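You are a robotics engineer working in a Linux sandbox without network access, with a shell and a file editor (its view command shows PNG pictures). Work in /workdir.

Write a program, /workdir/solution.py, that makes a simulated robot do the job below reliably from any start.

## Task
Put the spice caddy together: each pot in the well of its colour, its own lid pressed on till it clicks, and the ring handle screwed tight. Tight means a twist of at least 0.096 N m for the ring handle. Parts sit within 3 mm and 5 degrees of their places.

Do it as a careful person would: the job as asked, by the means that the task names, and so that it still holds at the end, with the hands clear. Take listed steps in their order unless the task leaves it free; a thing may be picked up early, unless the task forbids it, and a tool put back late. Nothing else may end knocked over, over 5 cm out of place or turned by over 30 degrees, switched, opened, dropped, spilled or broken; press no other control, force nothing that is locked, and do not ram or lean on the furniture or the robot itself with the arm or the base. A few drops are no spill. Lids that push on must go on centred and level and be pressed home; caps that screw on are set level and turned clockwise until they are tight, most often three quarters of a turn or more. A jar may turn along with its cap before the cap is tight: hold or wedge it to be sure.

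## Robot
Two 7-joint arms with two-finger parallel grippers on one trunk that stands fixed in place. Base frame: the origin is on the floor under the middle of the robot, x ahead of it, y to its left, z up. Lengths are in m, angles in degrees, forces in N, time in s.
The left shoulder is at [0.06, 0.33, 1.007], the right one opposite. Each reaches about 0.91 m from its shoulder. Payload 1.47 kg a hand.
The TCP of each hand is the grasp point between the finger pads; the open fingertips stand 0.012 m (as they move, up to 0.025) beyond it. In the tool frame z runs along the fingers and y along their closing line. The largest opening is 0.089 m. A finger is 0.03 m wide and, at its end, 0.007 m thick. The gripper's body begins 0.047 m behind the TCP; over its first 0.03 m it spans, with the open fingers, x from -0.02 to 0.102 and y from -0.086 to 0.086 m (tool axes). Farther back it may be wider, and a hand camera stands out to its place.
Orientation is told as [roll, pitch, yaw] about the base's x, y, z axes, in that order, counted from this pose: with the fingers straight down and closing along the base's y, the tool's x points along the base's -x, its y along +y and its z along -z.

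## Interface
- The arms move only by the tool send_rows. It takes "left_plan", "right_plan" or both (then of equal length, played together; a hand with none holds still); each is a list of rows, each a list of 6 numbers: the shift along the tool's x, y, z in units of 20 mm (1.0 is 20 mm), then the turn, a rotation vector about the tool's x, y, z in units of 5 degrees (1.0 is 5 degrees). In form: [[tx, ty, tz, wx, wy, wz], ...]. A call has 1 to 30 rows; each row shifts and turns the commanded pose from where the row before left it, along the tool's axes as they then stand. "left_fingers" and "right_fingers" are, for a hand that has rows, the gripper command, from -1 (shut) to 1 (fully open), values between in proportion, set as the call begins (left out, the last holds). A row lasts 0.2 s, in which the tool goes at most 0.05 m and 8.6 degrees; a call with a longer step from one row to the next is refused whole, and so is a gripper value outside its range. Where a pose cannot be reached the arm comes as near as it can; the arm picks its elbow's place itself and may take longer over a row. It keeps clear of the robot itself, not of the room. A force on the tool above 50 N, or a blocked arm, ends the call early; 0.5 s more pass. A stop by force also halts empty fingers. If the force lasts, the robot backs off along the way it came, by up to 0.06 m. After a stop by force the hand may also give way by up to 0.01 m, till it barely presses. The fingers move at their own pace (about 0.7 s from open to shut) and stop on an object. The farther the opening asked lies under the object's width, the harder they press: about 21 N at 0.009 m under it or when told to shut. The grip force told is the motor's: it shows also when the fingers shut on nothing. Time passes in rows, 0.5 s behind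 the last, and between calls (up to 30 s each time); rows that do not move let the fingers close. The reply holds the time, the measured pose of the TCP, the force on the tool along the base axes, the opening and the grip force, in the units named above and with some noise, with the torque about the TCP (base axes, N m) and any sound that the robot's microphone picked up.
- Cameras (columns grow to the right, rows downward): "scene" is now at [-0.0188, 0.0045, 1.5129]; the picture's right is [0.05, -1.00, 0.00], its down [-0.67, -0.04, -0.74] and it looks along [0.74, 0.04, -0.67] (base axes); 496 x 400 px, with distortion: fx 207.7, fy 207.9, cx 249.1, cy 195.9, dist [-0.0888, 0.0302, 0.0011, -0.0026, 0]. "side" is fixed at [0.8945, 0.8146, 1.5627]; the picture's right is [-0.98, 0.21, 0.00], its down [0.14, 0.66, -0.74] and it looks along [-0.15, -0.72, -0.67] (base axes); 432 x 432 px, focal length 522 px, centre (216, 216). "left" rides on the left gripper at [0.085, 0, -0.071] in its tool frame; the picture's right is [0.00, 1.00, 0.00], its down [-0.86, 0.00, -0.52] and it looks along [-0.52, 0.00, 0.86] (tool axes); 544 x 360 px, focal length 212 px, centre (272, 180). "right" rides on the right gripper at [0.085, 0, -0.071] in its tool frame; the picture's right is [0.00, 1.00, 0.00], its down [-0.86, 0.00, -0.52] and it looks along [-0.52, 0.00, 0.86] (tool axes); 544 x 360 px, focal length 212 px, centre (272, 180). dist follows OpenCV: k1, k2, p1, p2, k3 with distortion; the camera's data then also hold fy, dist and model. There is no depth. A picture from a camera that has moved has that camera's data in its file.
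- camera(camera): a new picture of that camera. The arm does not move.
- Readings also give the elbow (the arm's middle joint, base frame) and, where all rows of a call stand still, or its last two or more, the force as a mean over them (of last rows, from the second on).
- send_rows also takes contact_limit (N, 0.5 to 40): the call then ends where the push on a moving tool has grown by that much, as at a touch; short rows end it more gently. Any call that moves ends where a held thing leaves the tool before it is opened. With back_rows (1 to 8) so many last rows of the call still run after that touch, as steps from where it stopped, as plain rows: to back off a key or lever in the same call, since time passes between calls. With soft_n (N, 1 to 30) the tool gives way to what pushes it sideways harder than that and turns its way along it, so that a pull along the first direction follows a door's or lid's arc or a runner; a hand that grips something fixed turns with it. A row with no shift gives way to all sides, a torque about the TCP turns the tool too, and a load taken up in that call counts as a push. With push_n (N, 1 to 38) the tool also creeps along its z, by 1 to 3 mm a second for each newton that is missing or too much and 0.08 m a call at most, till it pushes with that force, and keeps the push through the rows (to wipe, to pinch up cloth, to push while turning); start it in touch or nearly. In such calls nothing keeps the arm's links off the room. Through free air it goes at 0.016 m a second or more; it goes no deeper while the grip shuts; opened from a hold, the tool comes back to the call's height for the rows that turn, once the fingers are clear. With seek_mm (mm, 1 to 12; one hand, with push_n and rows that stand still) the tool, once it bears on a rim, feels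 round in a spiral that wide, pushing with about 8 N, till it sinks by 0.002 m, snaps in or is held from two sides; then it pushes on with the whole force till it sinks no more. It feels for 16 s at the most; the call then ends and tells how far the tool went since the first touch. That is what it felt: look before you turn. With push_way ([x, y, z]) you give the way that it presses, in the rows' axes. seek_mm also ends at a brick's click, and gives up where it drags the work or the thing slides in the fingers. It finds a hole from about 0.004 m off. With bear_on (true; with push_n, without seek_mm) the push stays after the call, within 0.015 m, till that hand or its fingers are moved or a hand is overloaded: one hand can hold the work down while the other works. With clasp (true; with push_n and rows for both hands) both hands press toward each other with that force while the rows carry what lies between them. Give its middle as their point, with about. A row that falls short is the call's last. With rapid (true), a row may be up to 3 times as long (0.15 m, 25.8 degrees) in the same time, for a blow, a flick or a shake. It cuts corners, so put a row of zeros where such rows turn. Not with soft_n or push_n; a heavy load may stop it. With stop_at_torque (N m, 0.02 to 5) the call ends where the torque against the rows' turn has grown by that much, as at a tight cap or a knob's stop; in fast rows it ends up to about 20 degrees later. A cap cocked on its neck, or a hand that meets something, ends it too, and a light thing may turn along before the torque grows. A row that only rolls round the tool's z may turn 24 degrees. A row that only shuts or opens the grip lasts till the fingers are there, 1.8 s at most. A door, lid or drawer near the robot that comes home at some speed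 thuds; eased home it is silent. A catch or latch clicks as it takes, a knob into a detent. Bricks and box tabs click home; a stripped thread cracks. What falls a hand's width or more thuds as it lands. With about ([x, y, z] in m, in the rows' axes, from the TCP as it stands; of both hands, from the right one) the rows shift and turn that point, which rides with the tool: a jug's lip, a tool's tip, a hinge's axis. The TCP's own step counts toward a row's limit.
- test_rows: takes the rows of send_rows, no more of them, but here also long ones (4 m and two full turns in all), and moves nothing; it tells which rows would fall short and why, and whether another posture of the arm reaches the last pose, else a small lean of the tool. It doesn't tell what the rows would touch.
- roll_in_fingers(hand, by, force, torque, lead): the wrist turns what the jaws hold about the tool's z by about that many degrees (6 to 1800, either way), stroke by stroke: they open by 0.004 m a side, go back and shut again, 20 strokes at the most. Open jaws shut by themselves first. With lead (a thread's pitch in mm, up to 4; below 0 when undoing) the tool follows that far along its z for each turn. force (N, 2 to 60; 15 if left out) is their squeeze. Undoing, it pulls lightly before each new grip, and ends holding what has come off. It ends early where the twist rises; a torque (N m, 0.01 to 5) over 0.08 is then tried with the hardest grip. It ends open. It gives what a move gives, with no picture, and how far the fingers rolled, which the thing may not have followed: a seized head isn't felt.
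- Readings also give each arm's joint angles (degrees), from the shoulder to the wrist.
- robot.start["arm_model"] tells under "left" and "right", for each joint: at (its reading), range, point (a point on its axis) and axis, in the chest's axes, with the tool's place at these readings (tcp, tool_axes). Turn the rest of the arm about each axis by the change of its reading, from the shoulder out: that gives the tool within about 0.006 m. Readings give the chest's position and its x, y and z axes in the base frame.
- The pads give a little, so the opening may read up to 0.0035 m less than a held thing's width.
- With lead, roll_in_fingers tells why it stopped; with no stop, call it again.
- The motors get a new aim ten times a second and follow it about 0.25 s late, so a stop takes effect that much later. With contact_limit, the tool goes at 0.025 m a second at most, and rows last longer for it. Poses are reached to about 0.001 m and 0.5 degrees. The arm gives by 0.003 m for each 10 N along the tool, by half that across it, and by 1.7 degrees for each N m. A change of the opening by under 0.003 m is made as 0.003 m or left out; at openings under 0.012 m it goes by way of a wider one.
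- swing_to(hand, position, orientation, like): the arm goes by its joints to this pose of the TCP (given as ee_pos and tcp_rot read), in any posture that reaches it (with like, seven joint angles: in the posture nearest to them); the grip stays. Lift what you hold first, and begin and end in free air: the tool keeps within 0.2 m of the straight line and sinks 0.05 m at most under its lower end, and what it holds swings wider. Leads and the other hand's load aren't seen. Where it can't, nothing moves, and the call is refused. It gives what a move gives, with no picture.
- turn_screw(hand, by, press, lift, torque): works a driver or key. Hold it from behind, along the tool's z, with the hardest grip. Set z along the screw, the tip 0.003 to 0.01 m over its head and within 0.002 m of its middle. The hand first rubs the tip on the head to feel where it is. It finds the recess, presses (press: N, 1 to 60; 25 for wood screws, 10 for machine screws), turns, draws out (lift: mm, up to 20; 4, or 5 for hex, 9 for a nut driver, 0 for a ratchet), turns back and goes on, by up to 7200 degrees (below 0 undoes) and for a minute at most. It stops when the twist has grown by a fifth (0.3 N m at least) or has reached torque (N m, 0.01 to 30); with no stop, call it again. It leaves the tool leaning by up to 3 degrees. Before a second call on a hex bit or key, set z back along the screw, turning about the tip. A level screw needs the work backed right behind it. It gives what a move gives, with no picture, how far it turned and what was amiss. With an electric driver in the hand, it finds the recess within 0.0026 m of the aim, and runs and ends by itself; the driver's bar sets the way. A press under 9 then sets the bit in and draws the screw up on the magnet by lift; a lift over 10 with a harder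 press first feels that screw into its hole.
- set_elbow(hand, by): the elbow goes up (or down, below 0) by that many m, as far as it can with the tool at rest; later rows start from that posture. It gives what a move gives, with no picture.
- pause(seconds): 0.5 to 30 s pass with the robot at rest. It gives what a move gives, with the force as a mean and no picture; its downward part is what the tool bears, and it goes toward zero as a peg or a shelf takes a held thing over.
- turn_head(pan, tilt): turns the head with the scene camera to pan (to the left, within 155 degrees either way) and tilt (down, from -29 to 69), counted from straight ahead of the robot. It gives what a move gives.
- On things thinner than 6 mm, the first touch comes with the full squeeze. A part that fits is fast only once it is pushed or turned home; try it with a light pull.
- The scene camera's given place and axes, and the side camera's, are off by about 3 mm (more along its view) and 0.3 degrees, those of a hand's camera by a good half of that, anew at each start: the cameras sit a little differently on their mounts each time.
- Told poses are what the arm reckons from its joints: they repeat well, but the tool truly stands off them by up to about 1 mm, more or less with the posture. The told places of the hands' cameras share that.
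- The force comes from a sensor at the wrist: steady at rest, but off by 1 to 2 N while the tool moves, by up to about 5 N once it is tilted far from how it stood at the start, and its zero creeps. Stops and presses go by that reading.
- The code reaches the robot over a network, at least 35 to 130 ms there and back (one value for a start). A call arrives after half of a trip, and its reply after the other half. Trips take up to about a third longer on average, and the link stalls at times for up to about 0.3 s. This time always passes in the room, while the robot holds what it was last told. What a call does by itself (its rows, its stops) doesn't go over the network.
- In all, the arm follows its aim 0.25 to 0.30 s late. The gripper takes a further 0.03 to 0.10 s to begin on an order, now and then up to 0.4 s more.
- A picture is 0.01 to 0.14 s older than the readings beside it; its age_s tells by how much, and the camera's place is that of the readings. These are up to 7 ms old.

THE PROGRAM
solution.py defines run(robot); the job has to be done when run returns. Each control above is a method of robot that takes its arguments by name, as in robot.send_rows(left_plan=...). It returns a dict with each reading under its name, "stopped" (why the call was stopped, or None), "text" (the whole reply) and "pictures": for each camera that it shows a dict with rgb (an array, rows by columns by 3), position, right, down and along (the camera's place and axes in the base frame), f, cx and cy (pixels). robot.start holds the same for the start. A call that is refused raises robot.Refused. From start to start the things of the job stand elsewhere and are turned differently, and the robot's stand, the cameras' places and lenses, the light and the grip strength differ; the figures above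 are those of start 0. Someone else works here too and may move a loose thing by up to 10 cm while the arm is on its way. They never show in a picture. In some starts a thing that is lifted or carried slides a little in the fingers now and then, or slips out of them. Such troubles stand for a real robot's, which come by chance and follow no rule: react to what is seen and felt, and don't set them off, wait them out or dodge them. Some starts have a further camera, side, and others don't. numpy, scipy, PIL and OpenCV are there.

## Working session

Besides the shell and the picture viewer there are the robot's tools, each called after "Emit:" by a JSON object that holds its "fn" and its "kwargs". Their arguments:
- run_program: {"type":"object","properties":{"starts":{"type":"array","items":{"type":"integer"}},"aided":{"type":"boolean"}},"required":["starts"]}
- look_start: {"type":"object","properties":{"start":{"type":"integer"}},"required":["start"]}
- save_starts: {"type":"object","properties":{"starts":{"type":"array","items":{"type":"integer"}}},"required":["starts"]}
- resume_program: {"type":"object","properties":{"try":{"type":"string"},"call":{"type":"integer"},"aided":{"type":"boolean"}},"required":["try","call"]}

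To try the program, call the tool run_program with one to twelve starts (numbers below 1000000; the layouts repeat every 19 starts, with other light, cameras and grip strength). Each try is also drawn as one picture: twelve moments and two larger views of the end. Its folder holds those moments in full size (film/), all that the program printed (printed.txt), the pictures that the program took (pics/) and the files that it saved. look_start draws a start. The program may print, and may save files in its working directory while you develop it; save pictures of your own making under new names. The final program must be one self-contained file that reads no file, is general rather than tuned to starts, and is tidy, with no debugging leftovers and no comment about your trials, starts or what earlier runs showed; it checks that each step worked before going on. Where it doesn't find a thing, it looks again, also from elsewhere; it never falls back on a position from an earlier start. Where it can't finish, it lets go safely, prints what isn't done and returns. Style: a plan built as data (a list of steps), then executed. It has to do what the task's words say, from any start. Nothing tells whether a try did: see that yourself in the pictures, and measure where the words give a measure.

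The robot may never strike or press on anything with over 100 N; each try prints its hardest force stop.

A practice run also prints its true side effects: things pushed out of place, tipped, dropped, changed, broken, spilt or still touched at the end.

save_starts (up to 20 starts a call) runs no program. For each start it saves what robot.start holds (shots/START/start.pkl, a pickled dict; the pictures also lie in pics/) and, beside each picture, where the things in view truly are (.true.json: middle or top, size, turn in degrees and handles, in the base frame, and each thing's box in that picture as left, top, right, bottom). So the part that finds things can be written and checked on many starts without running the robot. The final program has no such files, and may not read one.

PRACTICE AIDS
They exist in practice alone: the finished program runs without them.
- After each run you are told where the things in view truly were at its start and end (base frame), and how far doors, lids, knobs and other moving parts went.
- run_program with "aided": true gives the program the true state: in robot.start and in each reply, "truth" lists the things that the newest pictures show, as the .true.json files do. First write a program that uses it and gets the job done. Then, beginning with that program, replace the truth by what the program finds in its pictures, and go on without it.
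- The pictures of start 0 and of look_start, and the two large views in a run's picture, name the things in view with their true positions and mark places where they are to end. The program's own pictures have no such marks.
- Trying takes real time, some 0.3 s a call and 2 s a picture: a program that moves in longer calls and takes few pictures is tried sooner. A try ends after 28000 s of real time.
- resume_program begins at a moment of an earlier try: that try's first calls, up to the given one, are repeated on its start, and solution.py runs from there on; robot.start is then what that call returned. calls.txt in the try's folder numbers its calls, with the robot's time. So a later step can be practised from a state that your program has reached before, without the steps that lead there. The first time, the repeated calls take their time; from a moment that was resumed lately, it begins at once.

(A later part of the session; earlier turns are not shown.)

```bash
cd /workdir && ls . src dev runs && cat src/a_base.py
```

```text
.:
__pycache__
dev
log.txt
pics
runs
shots
solution.py
src
start0

dev:
ds.py
e1.py
e10.py
e2.py
e3.py
e4.py
e5.py
e6.py
e7.py
e8.py
e9.py
ev.py
evf.py
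fcal.py
lg
lib0.py
lib1.py
logwrap.py
m.png
m0.png
m1.png
m2.png
mk_aided
mont.py
mont2.py
scan.py
show.py
side0.png
slides.py
summ.py
t.py
truthvision.py
vt.py
vw.py

runs:
002_start0
004_start0
004_start10
004_start17
004_start3
005_start3
006_start3
007_start3
008_start3
009_start3
010_start3
011_start3
012_start3
013_start3
014_start0
014_start17
015_start0
015_start1
015_start2
015_start3

src:
a_base.py
b_vision.py
c_arm.py
d_job.py
"""Puts the spice caddy together: pots into their wells, lids pressed on, ring handle screwed tight.

Lengths are in metres, angles in degrees, forces in newtons. Everything is found with the hand cameras.
"""
from itertools import product
from typing import NamedTuple

import cv2
import numpy as np
from scipy.optimize import least_squares, minimize
from scipy.spatial.transform import Rotation

UP = np.array([0.0, 0.0, 1.0])
TABLE = 0.75
COLOURS = ("blue", "white", "red", "green")     # anticlockwise round the plate, the first on its x axis
WELL_CIRCLE = 0.05                              # from the plate's middle to a well's
WELL_FLOOR = 0.004                              # over the table
LID_SEAT = 0.0345                               # a closed lid's underside over its pot's
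THREAD_START = 0.013                            # the flange over the table where the thread takes
PITCH = 0.001
RING_MIDDLE = 0.085                             # over the flange
LYING_SLOPE = 4.6                               # of the handle's axis when it lies on the table

# Outlines as (radius, height) from the underside up. The handle's ring is not part of its outline.
OUTLINE = {kind: np.array(points) / 1000 for kind, points in {
    "plate": [(84, 0), (84, 10)],
    "pot": [(18, 0), (18, 6), (25, 9.5), (25, 37), (25.5, 37), (25.5, 40)],
    "lid": [(22, 0), (22, 5.5), (26, 5.5), (26, 7.5), (23.7, 7.5), (20, 13), (15, 16.3), (4.5, 18.5),
            (4.5, 24), (8, 25), (8, 33), (0, 38)],
    "handle": [(11.5, 0), (11.5, 3.5), (7.3, 10), (6.7, 21), (8, 30), (4.7, 60), (6.5, 64.5), (4, 68)],
}.items()}
RING_RADIUS, RING_TUBE = 0.01575, 0.0036


class Setback(Exception):
    """A step went wrong in a way that another attempt may put right."""


# ---------------------------------------------------------------- geometry

def way(angle):
    return np.array([np.cos(np.radians(angle)), np.sin(np.radians(angle)), 0.0])


def bearing(vector):
    return float(np.degrees(np.arctan2(vector[1], vector[0])))


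def wrap(angle):
    return (angle + 180) % 360 - 180


def turn(axis, angle):
    return Rotation.from_rotvec(np.asarray(axis, float) * angle, degrees=True).as_matrix()


def at_height(point, z):
    return np.array([point[0], point[1], z])


def apart(a, b):
    """Level distance."""
    return np.linalg.norm((np.asarray(a) - b)[..., :2], axis=-1)


class Pose(NamedTuple):
    p: np.ndarray
    R: np.ndarray

    def __matmul__(self, other):
        return Pose(self.place(other.p), self.R @ other.R)

    def inverse(self):
        return Pose(-self.p @ self.R, self.R.T)

    def place(self, points):
        return self.p + np.asarray(points) @ self.R.T

    def shifted(self, by):
        return Pose(self.p + by, self.R)

    def raised(self, by):
        return self.shifted(UP * by)

    def turned(self, R, about):
        return Pose(about + R @ (self.p - about), R @ self.R)


def upright(base, yaw=0.0):
    return Pose(np.asarray(base, float), turn(UP, yaw))


def lying(base, direction, slope):
    """A thing's z axis points toward `direction` and dips by `slope`; its x axis is level."""
    return Pose(np.asarray(base, float), turn(UP, direction + 90) @ turn([1, 0, 0], 90 + slope))


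def tool_axes(heading, tilt):
    """Fingers down and leaning by `tilt` toward `heading`, which is also the camera's side."""
    return turn(UP, heading) @ turn([0, -1, 0], tilt) @ np.diag([1.0, -1.0, -1.0])


class Thing(NamedTuple):
    """A part. Its pose has the origin in the middle of its underside and z along its axis."""
    kind: str
    colour: str
    pose: Pose

    @property
    def name(self):
        return f"{self.colour} {self.kind}".strip()

    @property
    def stands(self):
        return self.pose.R[2, 2] > 0.9

    @property
    def middle(self):
        return self.pose.place(UP * (0.052 if self.kind == "handle" else OUTLINE[self.kind][-1, 1] / 2))

    def at(self, pose):
        return self._replace(pose=pose)

    def bulk(self):
        """Upright cylinders (x, y, radius, top) that together hold the thing."""
        discs = {"plate": [(0.084, 0.010), (0.012, 0.017)], "pot": [(0.0255, 0.005), (0.0255, 0.040)],
                 "lid": [(0.026, 0.013), (0.008, 0.038)],
                 "handle": [(0.0115, 0.005), (0.01, 0.03), (0.01, 0.055), (0.02, 0.085), (0.012, 0.104)]}
        radii, heights = np.array(discs[self.kind]).T
        centres = self.pose.place(np.outer(heights, UP))
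        return np.c_[centres[:, :2], radii, centres[:, 2] + radii * np.hypot(*self.pose.R[:2, 2])]


def well_of(plate, colour):
    return plate.pose.place(WELL_CIRCLE * way(90 * COLOURS.index(colour)) + UP * WELL_FLOOR)


def fingertip(opening):
    """How far the fingertips stand beyond the TCP."""
    return np.sqrt(0.055 ** 2 - (opening / 2 - 0.008) ** 2) - 0.0297
```

```bash
cd /workdir && cat src/b_vision.py
```

```text
# ---------------------------------------------------------------- pictures

ZOOM = 2                                        # pictures are enlarged by this before edges are taken
PAINTS = {"red": (1.0, -1.0, 0.0), "green": (-1.0, 1.15, -0.15), "blue": (-0.3, -0.65, 0.95)}     # weights of log RGB

# The circles (radius, height) along which each kind of thing shows an edge.
CIRCLES = {kind: np.array(circles) / 1000 for kind, circles in {
    "plate": [(84, 10), (80.4, 10), (78, 4), (12, 8)],
    "well": [(16, 4), (19.2, 9), (21.7, 9)],
    "pot": [(25.5, 40), (22.5, 40), (22.9, 9.5), (25, 36), (25, 13)],
    "lid": [(26.2, 7), (23.5, 8), (8, 33)],
    "handle": [(11.5, 3.5)],
}.items()}


def lattice(*spans):
    """All combinations of the values from -reach to reach, given (reach, step) for each coordinate."""
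    values = [np.arange(-round(reach / step), round(reach / step) + 1) * step for reach, step in spans]
    return np.stack(np.meshgrid(*values, indexing="ij"), axis=-1).reshape(-1, len(spans))


WORK_AREA = [0.7, 0.0, TABLE] + lattice((0.2, 0.01), (0.55, 0.01), (0, 1))


def circle(radius, height, count):
    """Points of a level circle and its directions there."""
    angles = np.linspace(0, 2 * np.pi, count, endpoint=False)
    x, y = np.cos(angles), np.sin(angles)
    return np.c_[radius * x, radius * y, np.full(count, height)], np.c_[-y, x, 0 * x]


def contour(r, z, dr, dz, eye):
    """Where a surface of revolution turns away from the eye, given points of its outline and their directions."""
    cosine = (r * dz + dr * (eye[2] - z)) / (dz * np.hypot(*eye[:2]) + 1e-9)
    r, z, dr, dz, cosine = (np.tile(values[abs(cosine) < 0.9], 2) for values in (r, z, dr, dz, cosine))
    angles = np.arctan2(eye[1], eye[0]) + np.arccos(cosine) * np.repeat([-1, 1], len(r) // 2)
    x, y = np.cos(angles), np.sin(angles)
    return np.c_[r * x, r * y, z], np.c_[dr * x, dr * y, dz]


def ring_contour(eye):
    """The contour of the handle's ring: along the tube, and round it where it is seen end on."""
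    eye = (eye - UP * RING_MIDDLE)[[0, 2, 1]]
    core, along = circle(RING_RADIUS, 0, 36)
    out = np.cross(along, eye - core)
    sideways = np.linalg.norm(out, axis=1) > 0.4 * np.linalg.norm(eye)
    out *= RING_TUBE / np.linalg.norm(out, axis=1, keepdims=True)
    lines = [((core + side * out)[sideways], along[sideways]) for side in (-1, 1)]
    if abs(eye[2]) < 0.3 * np.linalg.norm(eye):
        tube, round_tube = (values[:, :2].T for values in circle(RING_TUBE, 0, 48))
        outer = tube[0] > RING_TUBE / 2
        lines.append(contour(RING_RADIUS + tube[0, outer], tube[1, outer], *round_tube[:, outer], eye))
    return [(points[:, [0, 2, 1]] + UP * RING_MIDDLE, along[:, [0, 2, 1]]) for points, along in lines]


def edges_of(thing, eye):
    """Points and directions of a thing's edges, in the base frame."""
    lines = [circle(r, z, 24 + int(r * 900)) for r, z in CIRCLES[thing.kind]]
    if thing.kind == "plate":
        rings = [circle(r, z, 30) for r, z in CIRCLES["well"]]
        lines += [(points + WELL_CIRCLE * way(90 * k), along) for k in range(4) for points, along in rings]
    else:
        eye = thing.pose.inverse().place(eye)
        radii, heights = OUTLINE[thing.kind].T
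        z = np.arange(0.001, heights[-1], 0.002)
        r = np.interp(z, heights, radii)
        lines.append(contour(r, z, np.interp(z + 2e-4, heights, radii) - r, np.full(len(z), 2e-4), eye))
        lines += ring_contour(eye) if thing.kind == "handle" else []
    points, along = map(np.vstack, zip(*lines))
    return thing.pose.place(points), along @ thing.pose.R.T


def patches_of(thing):
    """Points on a thing's painted surfaces, by colour."""
    if thing.kind == "plate":
        disc = np.vstack([circle(r, 0, 12)[0] for r in (0.005, 0.011)])
        return {colour: well_of(thing, colour) + disc for colour in COLOURS}
    rings = {"pot": [(0.025, 0.016), (0.025, 0.022), (0.025, 0.028)], "lid": [(0.020, 0.013), (0.015, 0.0163)]}
    return {thing.colour: thing.pose.place(np.vstack([circle(r, z, 36)[0] for r, z in rings[thing.kind]]))}


def behind(points, eye, thing, margin):
    """Which points a thing, grown by the margin, hides from the eye."""
    local = thing.pose.inverse()
    points, eye = local.place(points), local.place(eye)
    rays = (eye - points) / np.linalg.norm(eye - points, axis=1, keepdims=True)
    samples = points[:, None] + rays[:, None] * np.arange(0.002, 0.11, 0.003)[:, None]
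    outline = SOLID.get(thing.kind, OUTLINE[thing.kind])
    radius = np.interp(samples[..., 2], outline[:, 1], outline[:, 0], left=-1, right=-1)
    aside = np.hypot(samples[..., 0], samples[..., 1])
    inside = aside < radius + margin
    if thing.kind == "pot" and margin < 0:
        inside &= (aside > 0.023) | (samples[..., 2] < 0.009)
    if thing.kind == "handle":
        across = np.hypot(samples[..., 0], samples[..., 2] - RING_MIDDLE) - RING_RADIUS
        inside |= np.hypot(across, samples[..., 1]) < RING_TUBE + margin
    return inside.any(axis=1)


SOLID = {"plate": np.array([(0.084, 0), (0.084, 0.0035)])}


class View:
    """A hand camera's picture, prepared for matching edges and reading colours."""

    def __init__(self, picture, tool, opening, shift):
        self.tool = tool
        self.eye = np.array(picture["position"]) + tool.R @ shift
        self.axes = np.array([picture["right"], picture["down"], picture["along"]])
        self.focal, self.centre = ZOOM * picture["f"], ZOOM * np.array([picture["cx"], picture["cy"]])
        self.rgb = cv2.resize(np.float32(picture["rgb"]), None, fx=ZOOM, fy=ZOOM, interpolation=cv2.INTER_CUBIC)
        self.rgb = cv2.GaussianBlur(self.rgb.clip(0, 255), (0, 0), 0.7 * ZOOM)
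        self.free = self.past_hand(opening)

        # An edge is a complex number: its strength among its neighbours, at twice the angle of its normal.
        levels = np.log(self.rgb + 25)
        levels = 3 * levels - 2 * levels.mean(axis=2, keepdims=True)
        slope = (cv2.Sobel(levels, -1, 1, 0) + 1j * cv2.Sobel(levels, -1, 0, 1)) * (ZOOM / 8)
        self.contrast = np.mean(abs(slope) ** 2, axis=2, dtype=np.float32)
        strongest = cv2.dilate(self.contrast, cv2.getStructuringElement(cv2.MORPH_ELLIPSE, (3 * ZOOM + 1,) * 2))
        self.all_edges = np.complex64(np.mean(slope ** 2, axis=2) / (strongest + 0.025 ** 2))
        self.edges = self.all_edges * self.free

        table = WORK_AREA[self.read(self.free, WORK_AREA)]
        self.table_colour = np.median(self.read(self.rgb, table), axis=0) if len(table) else np.full(3, 128.0)

    def past_hand(self, opening):
        """The part of the picture that the hand itself leaves free."""
        free = np.ones(self.rgb.shape[:2], np.uint8)
        half, tip = opening / 2, fingertip(opening)
        pad = [(half - 0.0005, tip + 0.001), (half + 0.009, tip + 0.001), (half + 0.014, tip - 0.03), (half - 0.0005, tip - 0.03)]
        link = [(half + 0.003, tip - 0.025), (half + 0.02, tip - 0.025), (0.07, -0.04), (0.012, -0.04)]
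        for side, part in product((-1, 1), (pad, link)):
            corners = self.project(self.tool.place([(x, side * y, z) for x in (-0.0155, 0.013) for y, z in part]))
            cv2.fillConvexPoly(free, cv2.convexHull(np.int32(corners)), 0)
        free[int(self.project(self.tool.place([0.026, 0, -0.047]))[1]):] = 0
        free[[0, -1]] = free[:, [0, -1]] = 0
        return free.astype(bool)

    def project(self, points):
        local = (points - self.eye) @ self.axes.T
        return self.focal * local[..., :2] / np.maximum(local[..., 2:], 1e-3) + self.centre

    def read(self, image, points):
        pixels = self.project(points).astype(int)
        return image[pixels[..., 1].clip(0, image.shape[0] - 1), pixels[..., 0].clip(0, image.shape[1] - 1)]

    def shows(self, points, thing, others):
        """Which points of a thing are in sight."""
        seen = self.read(self.free, points) & ~behind(points, self.eye, thing, -0.0005)
        for other in others:
            if other.name != thing.name:
                seen &= ~behind(points, self.eye, other, 0.001)
        return seen

    def tint(self, points):
        """The colour of the darker half of the points, as log RGB against the table's."""
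        colours = self.read(self.rgb, points)
        darker = colours[np.argsort(colours.sum(axis=1))[:len(colours) // 2 + 1]]
        return np.log((darker.mean(axis=0) + 1) / self.table_colour)

    def bare(self, points):
        """Which points look like bare table."""
        tints = np.log((self.read(self.rgb, points) + 1) / self.table_colour)
        return (np.ptp(tints, axis=1) < 0.22) & (self.read(self.contrast, points) < 0.05 ** 2)

    def normals(self, points, along):
        """What an edge through these points reads, at full strength, conjugated."""
        tangent = (self.project(points + 1e-4 * along) - self.project(points)) @ [1, -1j]
        return np.complex64(-tangent ** 2 / (abs(tangent) ** 2 + 1e-12))

    def match(self, points, along, shifts, edges=None):
        """How well the picture bears out these edges, at each of the shifts: about 0 to 1."""
        found = self.read(self.edges if edges is None else edges, np.float32(points + shifts[:, None]))
        return (found @ self.normals(points, along)).real / max(len(points), 1)


def fit(view, things, others=(), reach=0.008, rise=0.0, spin=0.0):
    """Shifts things together, and turns them about the upright, to where their edges match the picture best.

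    Returns the first of them and the match.
    """
    pixel = np.linalg.norm(things[0].middle - view.eye) * ZOOM / view.focal
    step, angle = pixel, np.degrees(pixel / 0.05)
    for _ in range(3):
        lines = []
        for thing in things:
            points, along = edges_of(thing, view.eye)
            seen = view.shows(points, thing, [*things, *others])
            lines.append((points[seen], along[seen]))
        points, along = map(np.vstack, zip(*lines))
        if len(points) < 25:
            return things[0], 0.0
        shifts, middle = lattice((reach, step), (reach, step), (rise, 2 * step)), things[0].middle
        turns = [turn(UP, yaw) for yaw in lattice((spin, angle))[:, 0]]
        scores = np.array([view.match(middle + (points - middle) @ R.T, along @ R.T, shifts) for R in turns])
        best = np.unravel_index(scores.argmax(), scores.shape)
        things = [thing.at(thing.pose.turned(turns[best[0]], middle).shifted(shifts[best[1]])) for thing in things]
        reach, rise, spin = step, min(rise, 2 * step), min(spin, angle)
        step, angle = step / 3, angle / 3
    return things[0], scores.max()


def finger_edges(opening):
    """Points and directions of the wide open fingers' edges, in the tool frame."""
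    y, z = opening / 2, 0.01058
    segments = np.array([
        [(-0.012, y, z), (0.011, y, z)], [(-0.01453, y, z - 0.028), (-0.01453, y, z - 0.004)],
        [(0.01134, y + 0.003, z + 0.00383), (0.01134, y + 0.006, z + 0.00383)],
        [(0.01134, y + 0.00999, z - 0.002), (0.01134, y + 0.00999, z - 0.012)],
        [(0.01134, y + 0.01099, z - 0.017), (0.01134, y + 0.01099, z - 0.027)]])
    segments = np.vstack([segments, segments * [1, -1, 1]])
    along = np.repeat(segments[:, 1] - segments[:, 0], 12, axis=0)
    return np.linspace(segments[:, 0], segments[:, 1], 12, axis=1).reshape(-1, 3), along


def camera_error(view, opening):
    """How far the camera sits from where it is taken to be, in the tool frame, going by the fingers."""
    points, along = finger_edges(opening)
    points, along, shift = view.tool.place(points), along @ view.tool.R.T, np.zeros(3)
    for reach, step in ((0.005, 0.0005), (0.0006, 0.0001)):
        shifts = shift + lattice(*[(reach, step)] * 3)
        shift = shifts[view.match(points, along, shifts, view.all_edges).argmax()]
    return -shift @ view.tool.R


# ---------------------------------------------------------------- finding things in pictures

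LEAST_MATCH = 0.32


def seat_of(plate, kind, colour):
    """Where the underside of a part belongs."""
    if kind == "handle":
        return plate.pose.place(UP * THREAD_START)
    return well_of(plate, colour) + UP * (LID_SEAT if kind == "lid" else 0.0)


def assembly(plate, mounted):
    """The plate and what is mounted on it, given by name."""
    parts = [Thing(kind, colour, None) for kind, colour in product(("pot", "lid"), COLOURS)]
    return [plate] + [part.at(upright(seat_of(plate, part.kind, part.colour))) for part in parts if part.name in mounted]


def paint_in_sight(view, thing, others):
    """The tints of a thing's painted surfaces, by colour, as far as the picture shows them well."""
    tints = {}
    for colour, points in patches_of(thing).items():
        if thing.kind == "pot":
            local, sight = thing.pose.inverse().place(points), (view.eye - points) @ thing.pose.R
            facing = np.sum(local[:, :2] * sight[:, :2], axis=1) / 0.025 / np.linalg.norm(sight, axis=1)
            points = points[facing > 0.38]
        points = points[view.shows(points, thing, others)]
        if len(points) >= 12:
            tints[colour] = view.tint(points)
    return tints


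def colour_of(view, thing, others):
    """The colour of a pot or lid, or nothing where the picture leaves it open."""
    tint = paint_in_sight(view, thing, others).get(thing.colour)
    if tint is None:
        return ""
    colour = max(PAINTS, key=lambda paint: tint @ PAINTS[paint])
    if tint @ PAINTS[colour] > 0.2:
        return colour
    return "white" if np.ptp(tint) < 0.2 and tint.mean() > (-0.4 if thing.kind == "pot" else 0.05) else ""


def paint_borne_out(view, things, others=()):
    """How strongly the picture shows the things' colours where they should be."""
    return sum(tint @ PAINTS[colour] for thing in things
               for colour, tint in paint_in_sight(view, thing, [*things, *others]).items() if colour in PAINTS)


def round_places(view, circles, count):
    """The places on the table where level circles (radius, height) match best."""
    foot = at_height(view.eye, TABLE)
    points, along = map(np.vstack, zip(*[circle(r, z, 32) for r, z in circles]))
    shifts = lattice((0.3, 0.002), (0.5, 0.002), (0, 1))
    busy = cv2.dilate(view.contrast * view.free, np.ones((9, 9))) > 0.04 ** 2
    shifts = shifts[sum(view.read(busy, foot + shifts + point).astype(int) for point in points[:32:4]) >= 4]
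    scores, places = view.match(foot + points, along, shifts), []
    while len(places) < count and len(scores) and scores.max() > 0.15:
        places.append(foot + shifts[scores.argmax()])
        scores[apart(foot + shifts, places[-1]) < 0.55 * circles[0][0]] = 0
    return places


def turned_by_colour(view, plate, mounted, others=()):
    """The plate, turned by as many quarter turns as its colours ask for, and how clearly they do."""
    plates = [plate.at(plate.pose.turned(turn(UP, yaw), plate.pose.p)) for yaw in (0, 90, 180, 270)]
    paint = [paint_borne_out(view, assembly(plate, mounted), others) for plate in plates]
    return plates[np.argmax(paint)], np.diff(np.sort(paint))[-1]


def refit_plate(view, plate, mounted, others=()):
    """Finds the plate again near where it was."""
    plate, match = fit(view, assembly(plate, mounted), others, reach=0.01, spin=6)
    turned, clearly = turned_by_colour(view, plate, mounted, others)
    return plate if match > LEAST_MATCH and (clearly < 0.3 or np.allclose(turned.pose.R, plate.pose.R)) else None


def find_plate(view, mounted):
    """Finds the plate by its rim, and the way it is turned by its wells and their colours."""
    for place in round_places(view, CIRCLES["plate"][:2], 8):
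        fits = [fit(view, assembly(Thing("plate", "", upright(place, yaw)), mounted), reach=0.004, spin=45)
                for yaw in (0, 90, 180, 270)]
        plate, match = max(fits, key=lambda pair: pair[1])
        plate, clearly = turned_by_colour(view, plate, mounted)
        if match > LEAST_MATCH and clearly > 0.3:
            return refit_plate(view, plate, mounted)
    return None


def lying_handle(view, ring):
    """The handle that lies with its ring at this place: its shaft is brighter and yellower than the table."""
    def brassy(handle):
        tint = view.tint(handle.pose.place(np.outer(np.linspace(0.004, 0.06, 15), UP)))
        return tint[0] + tint[1] - 1.5 * tint[2]

    return max((Thing("handle", "", lying(ring - way(yaw) * RING_MIDDLE + UP * 0.0115, yaw, LYING_SLOPE))
                for yaw in range(0, 360, 3)), key=brassy)


def stands_out(view, thing, others):
    """Whether a thing is in full view with bare table round it, unlike a pattern on something else."""
    discs = thing.bulk()
    around = np.vstack([circle(r + 0.012, TABLE, 24)[0] + [x, y, 0] for x, y, r, _ in discs])
    around = around[np.min(apart(around[:, None, :2], discs[:, :2]) - discs[:, 2], axis=1) > 0.011]
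    around = around[view.shows(around, thing, others)]
    in_view = view.read(view.free, edges_of(thing, view.eye)[0]).mean()
    return in_view > 0.8 and len(around) > 5 and view.bare(around).mean() > 0.4


def find_things(view, known, mounted):
    """The plate and the loose parts that rest on the table in their usual way."""
    plate = "plate" in known and refit_plate(view, known["plate"], mounted) or find_plate(view, mounted)
    fixed, found, loose = assembly(plate, mounted) if plate else [], [], []
    for kind in ("pot", "lid"):
        if not all(f"{colour} {kind}" in mounted for colour in COLOURS):
            found += [fit(view, [Thing(kind, "", upright(place))], fixed, reach=0.004)
                      for place in round_places(view, CIRCLES[kind][:2], 16)]
    if "handle" not in mounted:
        rims = [(RING_RADIUS + side * RING_TUBE, RING_TUBE) for side in (1, -1)]
        found += [fit(view, [lying_handle(view, place)], fixed, reach=0.003, spin=3)
                  for place in round_places(view, rims, 8)]
    for thing, match in sorted(found, key=lambda pair: -pair[1]):
        if (match > LEAST_MATCH and not any(overlap(thing, other) for other in fixed + loose)
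                and stands_out(view, thing, fixed + loose)):
            loose.append(thing); DEBUG.append((thing, match))
    things = {"plate": plate} if plate else {}
    for index, thing in enumerate(loose):
        if thing.kind != "handle":
            before = [old.colour for old in known.values() if old.kind == thing.kind and apart(old.middle, thing.middle) < 0.01]
            thing = thing._replace(colour=colour_of(view, thing._replace(colour="?"), fixed + loose[:index] + loose[index + 1:]) or "".join(before[:1]))
        if thing.name not in (*mounted, "pot", "lid"):
            things.setdefault(thing.name, thing)
    return things
DEBUG=[]

def overlap(a, b):
    a, b = a.bulk(), b.bulk()
    return np.min(apart(a[:, None], b) - a[:, 2:3] - b[:, 2]) < -0.012


def refine(view, thing, others):
    """Finds a thing again near where it was."""
    thing, match = fit(view, [thing], others, reach=0.01, spin=9 if thing.kind == "handle" else 0)
    return thing if match > LEAST_MATCH * (0.75 if thing.kind == "handle" else 1) else None


def in_hand(view, load, reach, rise):
    """The held thing as the picture shows it, with its pose in the tool frame."""
    seen, match = fit(view, [load.at(view.tool @ load.pose)], reach=reach, rise=rise)
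    return seen.at(view.tool.inverse() @ seen.pose) if match > 0.2 else None


class Room:
    """What is known of the table: where parts have stood, and where something else is."""

    def __init__(self):
        self.cluttered = np.ones(len(WORK_AREA), bool)
        self.places = []

    def note(self, view, things):
        self.places += [thing.middle[:2] for thing in things]
        beside = np.min([apart(WORK_AREA[:, None], bulk[:, :3]) - bulk[:, 2] for thing in things
                         for bulk in thing.bulk()[:, None]] or [np.ones((len(WORK_AREA), 1))], axis=0)[:, 0]
        seen = view.read(view.free, WORK_AREA)
        for thing in things:
            seen &= ~behind(WORK_AREA, view.eye, thing, 0.008)
        self.cluttered[seen] = ~view.bare(WORK_AREA[seen])
        self.cluttered[beside < 0.015] = False

    def spots(self, bulks, near):
        """Places to put a thing down, among those where parts have stood, each with a cost."""
        hull = cv2.convexHull(np.float32(self.places))
        spots = []
        for spot in [0.7, 0.0, TABLE] + lattice((0.2, 0.035), (0.55, 0.035), (0, 1)):
            inside = cv2.pointPolygonTest(hull, tuple(spot[:2]), True)
            clutter = apart(WORK_AREA[self.cluttered], spot)
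            if inside > -0.02 and clearance(spot[None], bulks) > 0.045 and np.sum(clutter < 0.045) < 3:
                spots.append((spot, apart(spot, near) / 0.2 + np.sum(clutter < 0.11) / 40))
        return sorted(spots, key=lambda spot: spot[1])[:40]
```

```bash
cd /workdir && cat src/c_arm.py
```

```text
# ---------------------------------------------------------------- the arms

WIDE = 0.089
CAMERA = np.array([0.085, 0.0, -0.0706])        # in the tool frame
WRIST_BACK, WRIST_ASIDE, ARM_LENGTH = 0.2468, 0.0757, 0.649
TOLD_AXES = np.diag([-1.0, 1.0, -1.0])
STILL = [0.0] * 6


def hand_points(opening):
    """Outer points of the fingers, the gripper's body and the wrist, in the tool frame."""
    half, tip = opening / 2, fingertip(opening)
    fingers = [(x, side * (half + out), tip - back) for x, side in product((-0.015, 0, 0.015), (-1, 1))
               for out, back in ((0, 0), (0.008, 0), (0.012, 0.015), (0.017, 0.03), (0.026, 0.045))]
    body = product((-0.02, 0.02, 0.06, 0.102), np.linspace(-0.086, 0.086, 7), (-0.047, -0.077))
    wrist = product((-0.05, 0.05), (-0.05, 0, 0.05), (-0.11, -0.15, -0.19))
    elbowward = product((-0.13, 0.05), (-0.06, 0, 0.06), (-0.22, -0.27))
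    return np.array([*fingers, *body, *wrist, *elbowward])


def clearance(points, bulks):
    """The least distance of points from a set of upright cylinders."""
    if not len(bulks):
        return np.inf
    aside = apart(points[:, None, :2], bulks[:, :2]) - bulks[:, 2]
    return np.maximum(aside, points[:, 2:] - bulks[:, 3]).min()


class Arm:
    """One arm. `aim` follows the commanded pose that the rows act on; `pose` is the measured one."""

    def __init__(self, robot, side, readings):
        self.robot, self.side, self.readings = robot, side, readings
        self.sign = 1 if side == "left" else -1
        self.shoulder = np.array([0.06, 0.33 * self.sign, 1.007])
        self.parking = Pose(np.array([0.47, 0.44 * self.sign, 1.07]), tool_axes(0, 31))
        self.aim = self.pose
        self.load = None                        # the thing held, with its pose in the tool frame
        self.taken_at = None                    # the tool's pose where the load was picked up
        self.sounds = ""
        self.camera_shift = None

    def reading(self, name):
        return np.array(self.readings[f"{self.side}_{name}"], float)

    @property
    def pose(self):
        rotation = Rotation.from_euler("xyz", self.reading("tcp_rot"), degrees=True)
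        return Pose(self.reading("ee_pos"), rotation.as_matrix() @ TOLD_AXES)

    @property
    def opening(self):
        return float(self.reading("opening"))

    def radial(self, point):
        return bearing(point - self.shoulder)

    def slack(self, pose):
        """How much farther the arm could stretch at this pose."""
        wrist = pose.place([0, 0, -WRIST_BACK]) - self.shoulder
        along = wrist @ pose.R[:, 2]
        return ARM_LENGTH - np.hypot(along, np.sqrt(wrist @ wrist - along ** 2) - WRIST_ASIDE)

    def lean_and_heading(self, pose):
        """The tool's lean as a level rotation vector, and its heading within half a turn of radial."""
        axis = np.cross(pose.R[:, 2], UP)
        sine = np.linalg.norm(axis)
        lean = axis / max(sine, 1e-9) * np.degrees(np.arctan2(sine, -pose.R[2, 2]))
        radial = self.radial(pose.p)
        return np.r_[lean[:2], radial + wrap(bearing(turn(lean, -1) @ pose.R[:, 0]) - radial)]

    def between(self, start, end, step=0.045, angle=8.0):
        """Evenly spaced poses after `start`, up to `end`."""
        a, b = self.lean_and_heading(start), self.lean_and_heading(end)
        count = int(np.ceil(max(np.linalg.norm(end.p - start.p) / step, np.linalg.norm(b - a) / angle, 1e-3)))
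        poses = []
        for share in np.arange(1, count + 1) / count:
            x, y, heading = a + (b - a) * share
            poses.append(Pose(start.p + (end.p - start.p) * share, turn([x, y, 0], 1) @ tool_axes(heading, 0)))
        return poses

    def call(self, control, **arguments):
        reply = getattr(self.robot, control)(**arguments)
        self.readings.update(reply)
        self.sounds += " ".join(line for line in reply["text"].splitlines() if line.startswith("heard"))
        return reply

    def send(self, rows, opening=None, **options):
        if opening is not None:
            options[f"{self.side}_fingers"] = float(np.clip(2 * opening / WIDE - 1, -1, 1))
        return self.call("send_rows", **{f"{self.side}_plan": rows}, **options)

    def move(self, stops, step=0.045, still=0, **options):
        """Goes through the stops. Returns False where a limit given in the options ended the move."""
        poses = [self.aim]
        for stop in stops:
            poses += self.between(poses[-1], stop, step)
        steps = [a.inverse() @ b for a, b in zip(poses, poses[1:])]
        rows = [np.r_[s.p / 0.02, Rotation.from_matrix(s.R).as_rotvec(degrees=True) / 5].tolist() for s in steps]
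        rows += [STILL] * still
        for first in range(0, len(rows), 30):
            reply = self.send(rows[first:first + 30], **options)
            if reply["stopped"] or "out of reach" in reply["text"]:
                self.aim = self.pose
                why = reply["stopped"] or "out of reach"
                if "as much as was asked" in why or "the amount asked" in why:
                    return False
                raise Setback(f"the {self.side} arm stopped: {why}")
        self.aim = poses[-1]
        return True

    def glide(self, stops, **options):
        """A move that ends in free air, where the measured pose tells what the commanded one is."""
        for _ in range(2):
            self.move(stops, still=1, **options)
            error = self.aim.inverse() @ self.pose
            angles = Rotation.from_matrix(error.R).as_rotvec(degrees=True)
            if np.linalg.norm(error.p) < 0.0016 and np.linalg.norm(angles) < 0.9:
                self.aim = self.aim @ Pose(error.p * 0.4, turn(angles, 0.3))
                return
            self.aim, stops = self.pose, stops[-1:]

    def lower(self, pose, limit, step=0.005, **options):
        """Goes straight down to the pose. Returns False where it met more than `limit` on the way."""
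        if self.move([pose], step, contact_limit=limit, **options):
            return True
        self.aim = Pose(at_height(pose.p, self.pose.p[2]), pose.R)
        return False

    def fingers(self, opening):
        self.send([STILL], opening)

    def rest(self):
        self.send([STILL] * 3)

    def twist(self, axis):
        """The torque on the tool about an upright axis, counted against a clockwise turn."""
        return self.reading("moment")[2] + np.cross(self.pose.p - axis, self.reading("wrist_force"))[2]

    def unfold(self):
        """Takes the posture that leaves the last joint most play either way."""
        self.glide([self.aim.raised(max(0.0, 1.08 - self.aim.p[2]))], opening=WIDE)
        angles = Rotation.from_matrix(self.parking.R @ TOLD_AXES).as_euler("xyz", degrees=True)
        self.call("swing_to", hand=self.side, position=self.parking.p.tolist(), orientation=angles.tolist(),
                  like=[-10.0, -25.0, 0.0, 135.0, 0.0, 40.0, 0.0])
        self.aim = self.parking

    def look(self):
        return View(self.robot.camera(camera=self.side)["pictures"][self.side], self.opening, self.camera_shift)
```

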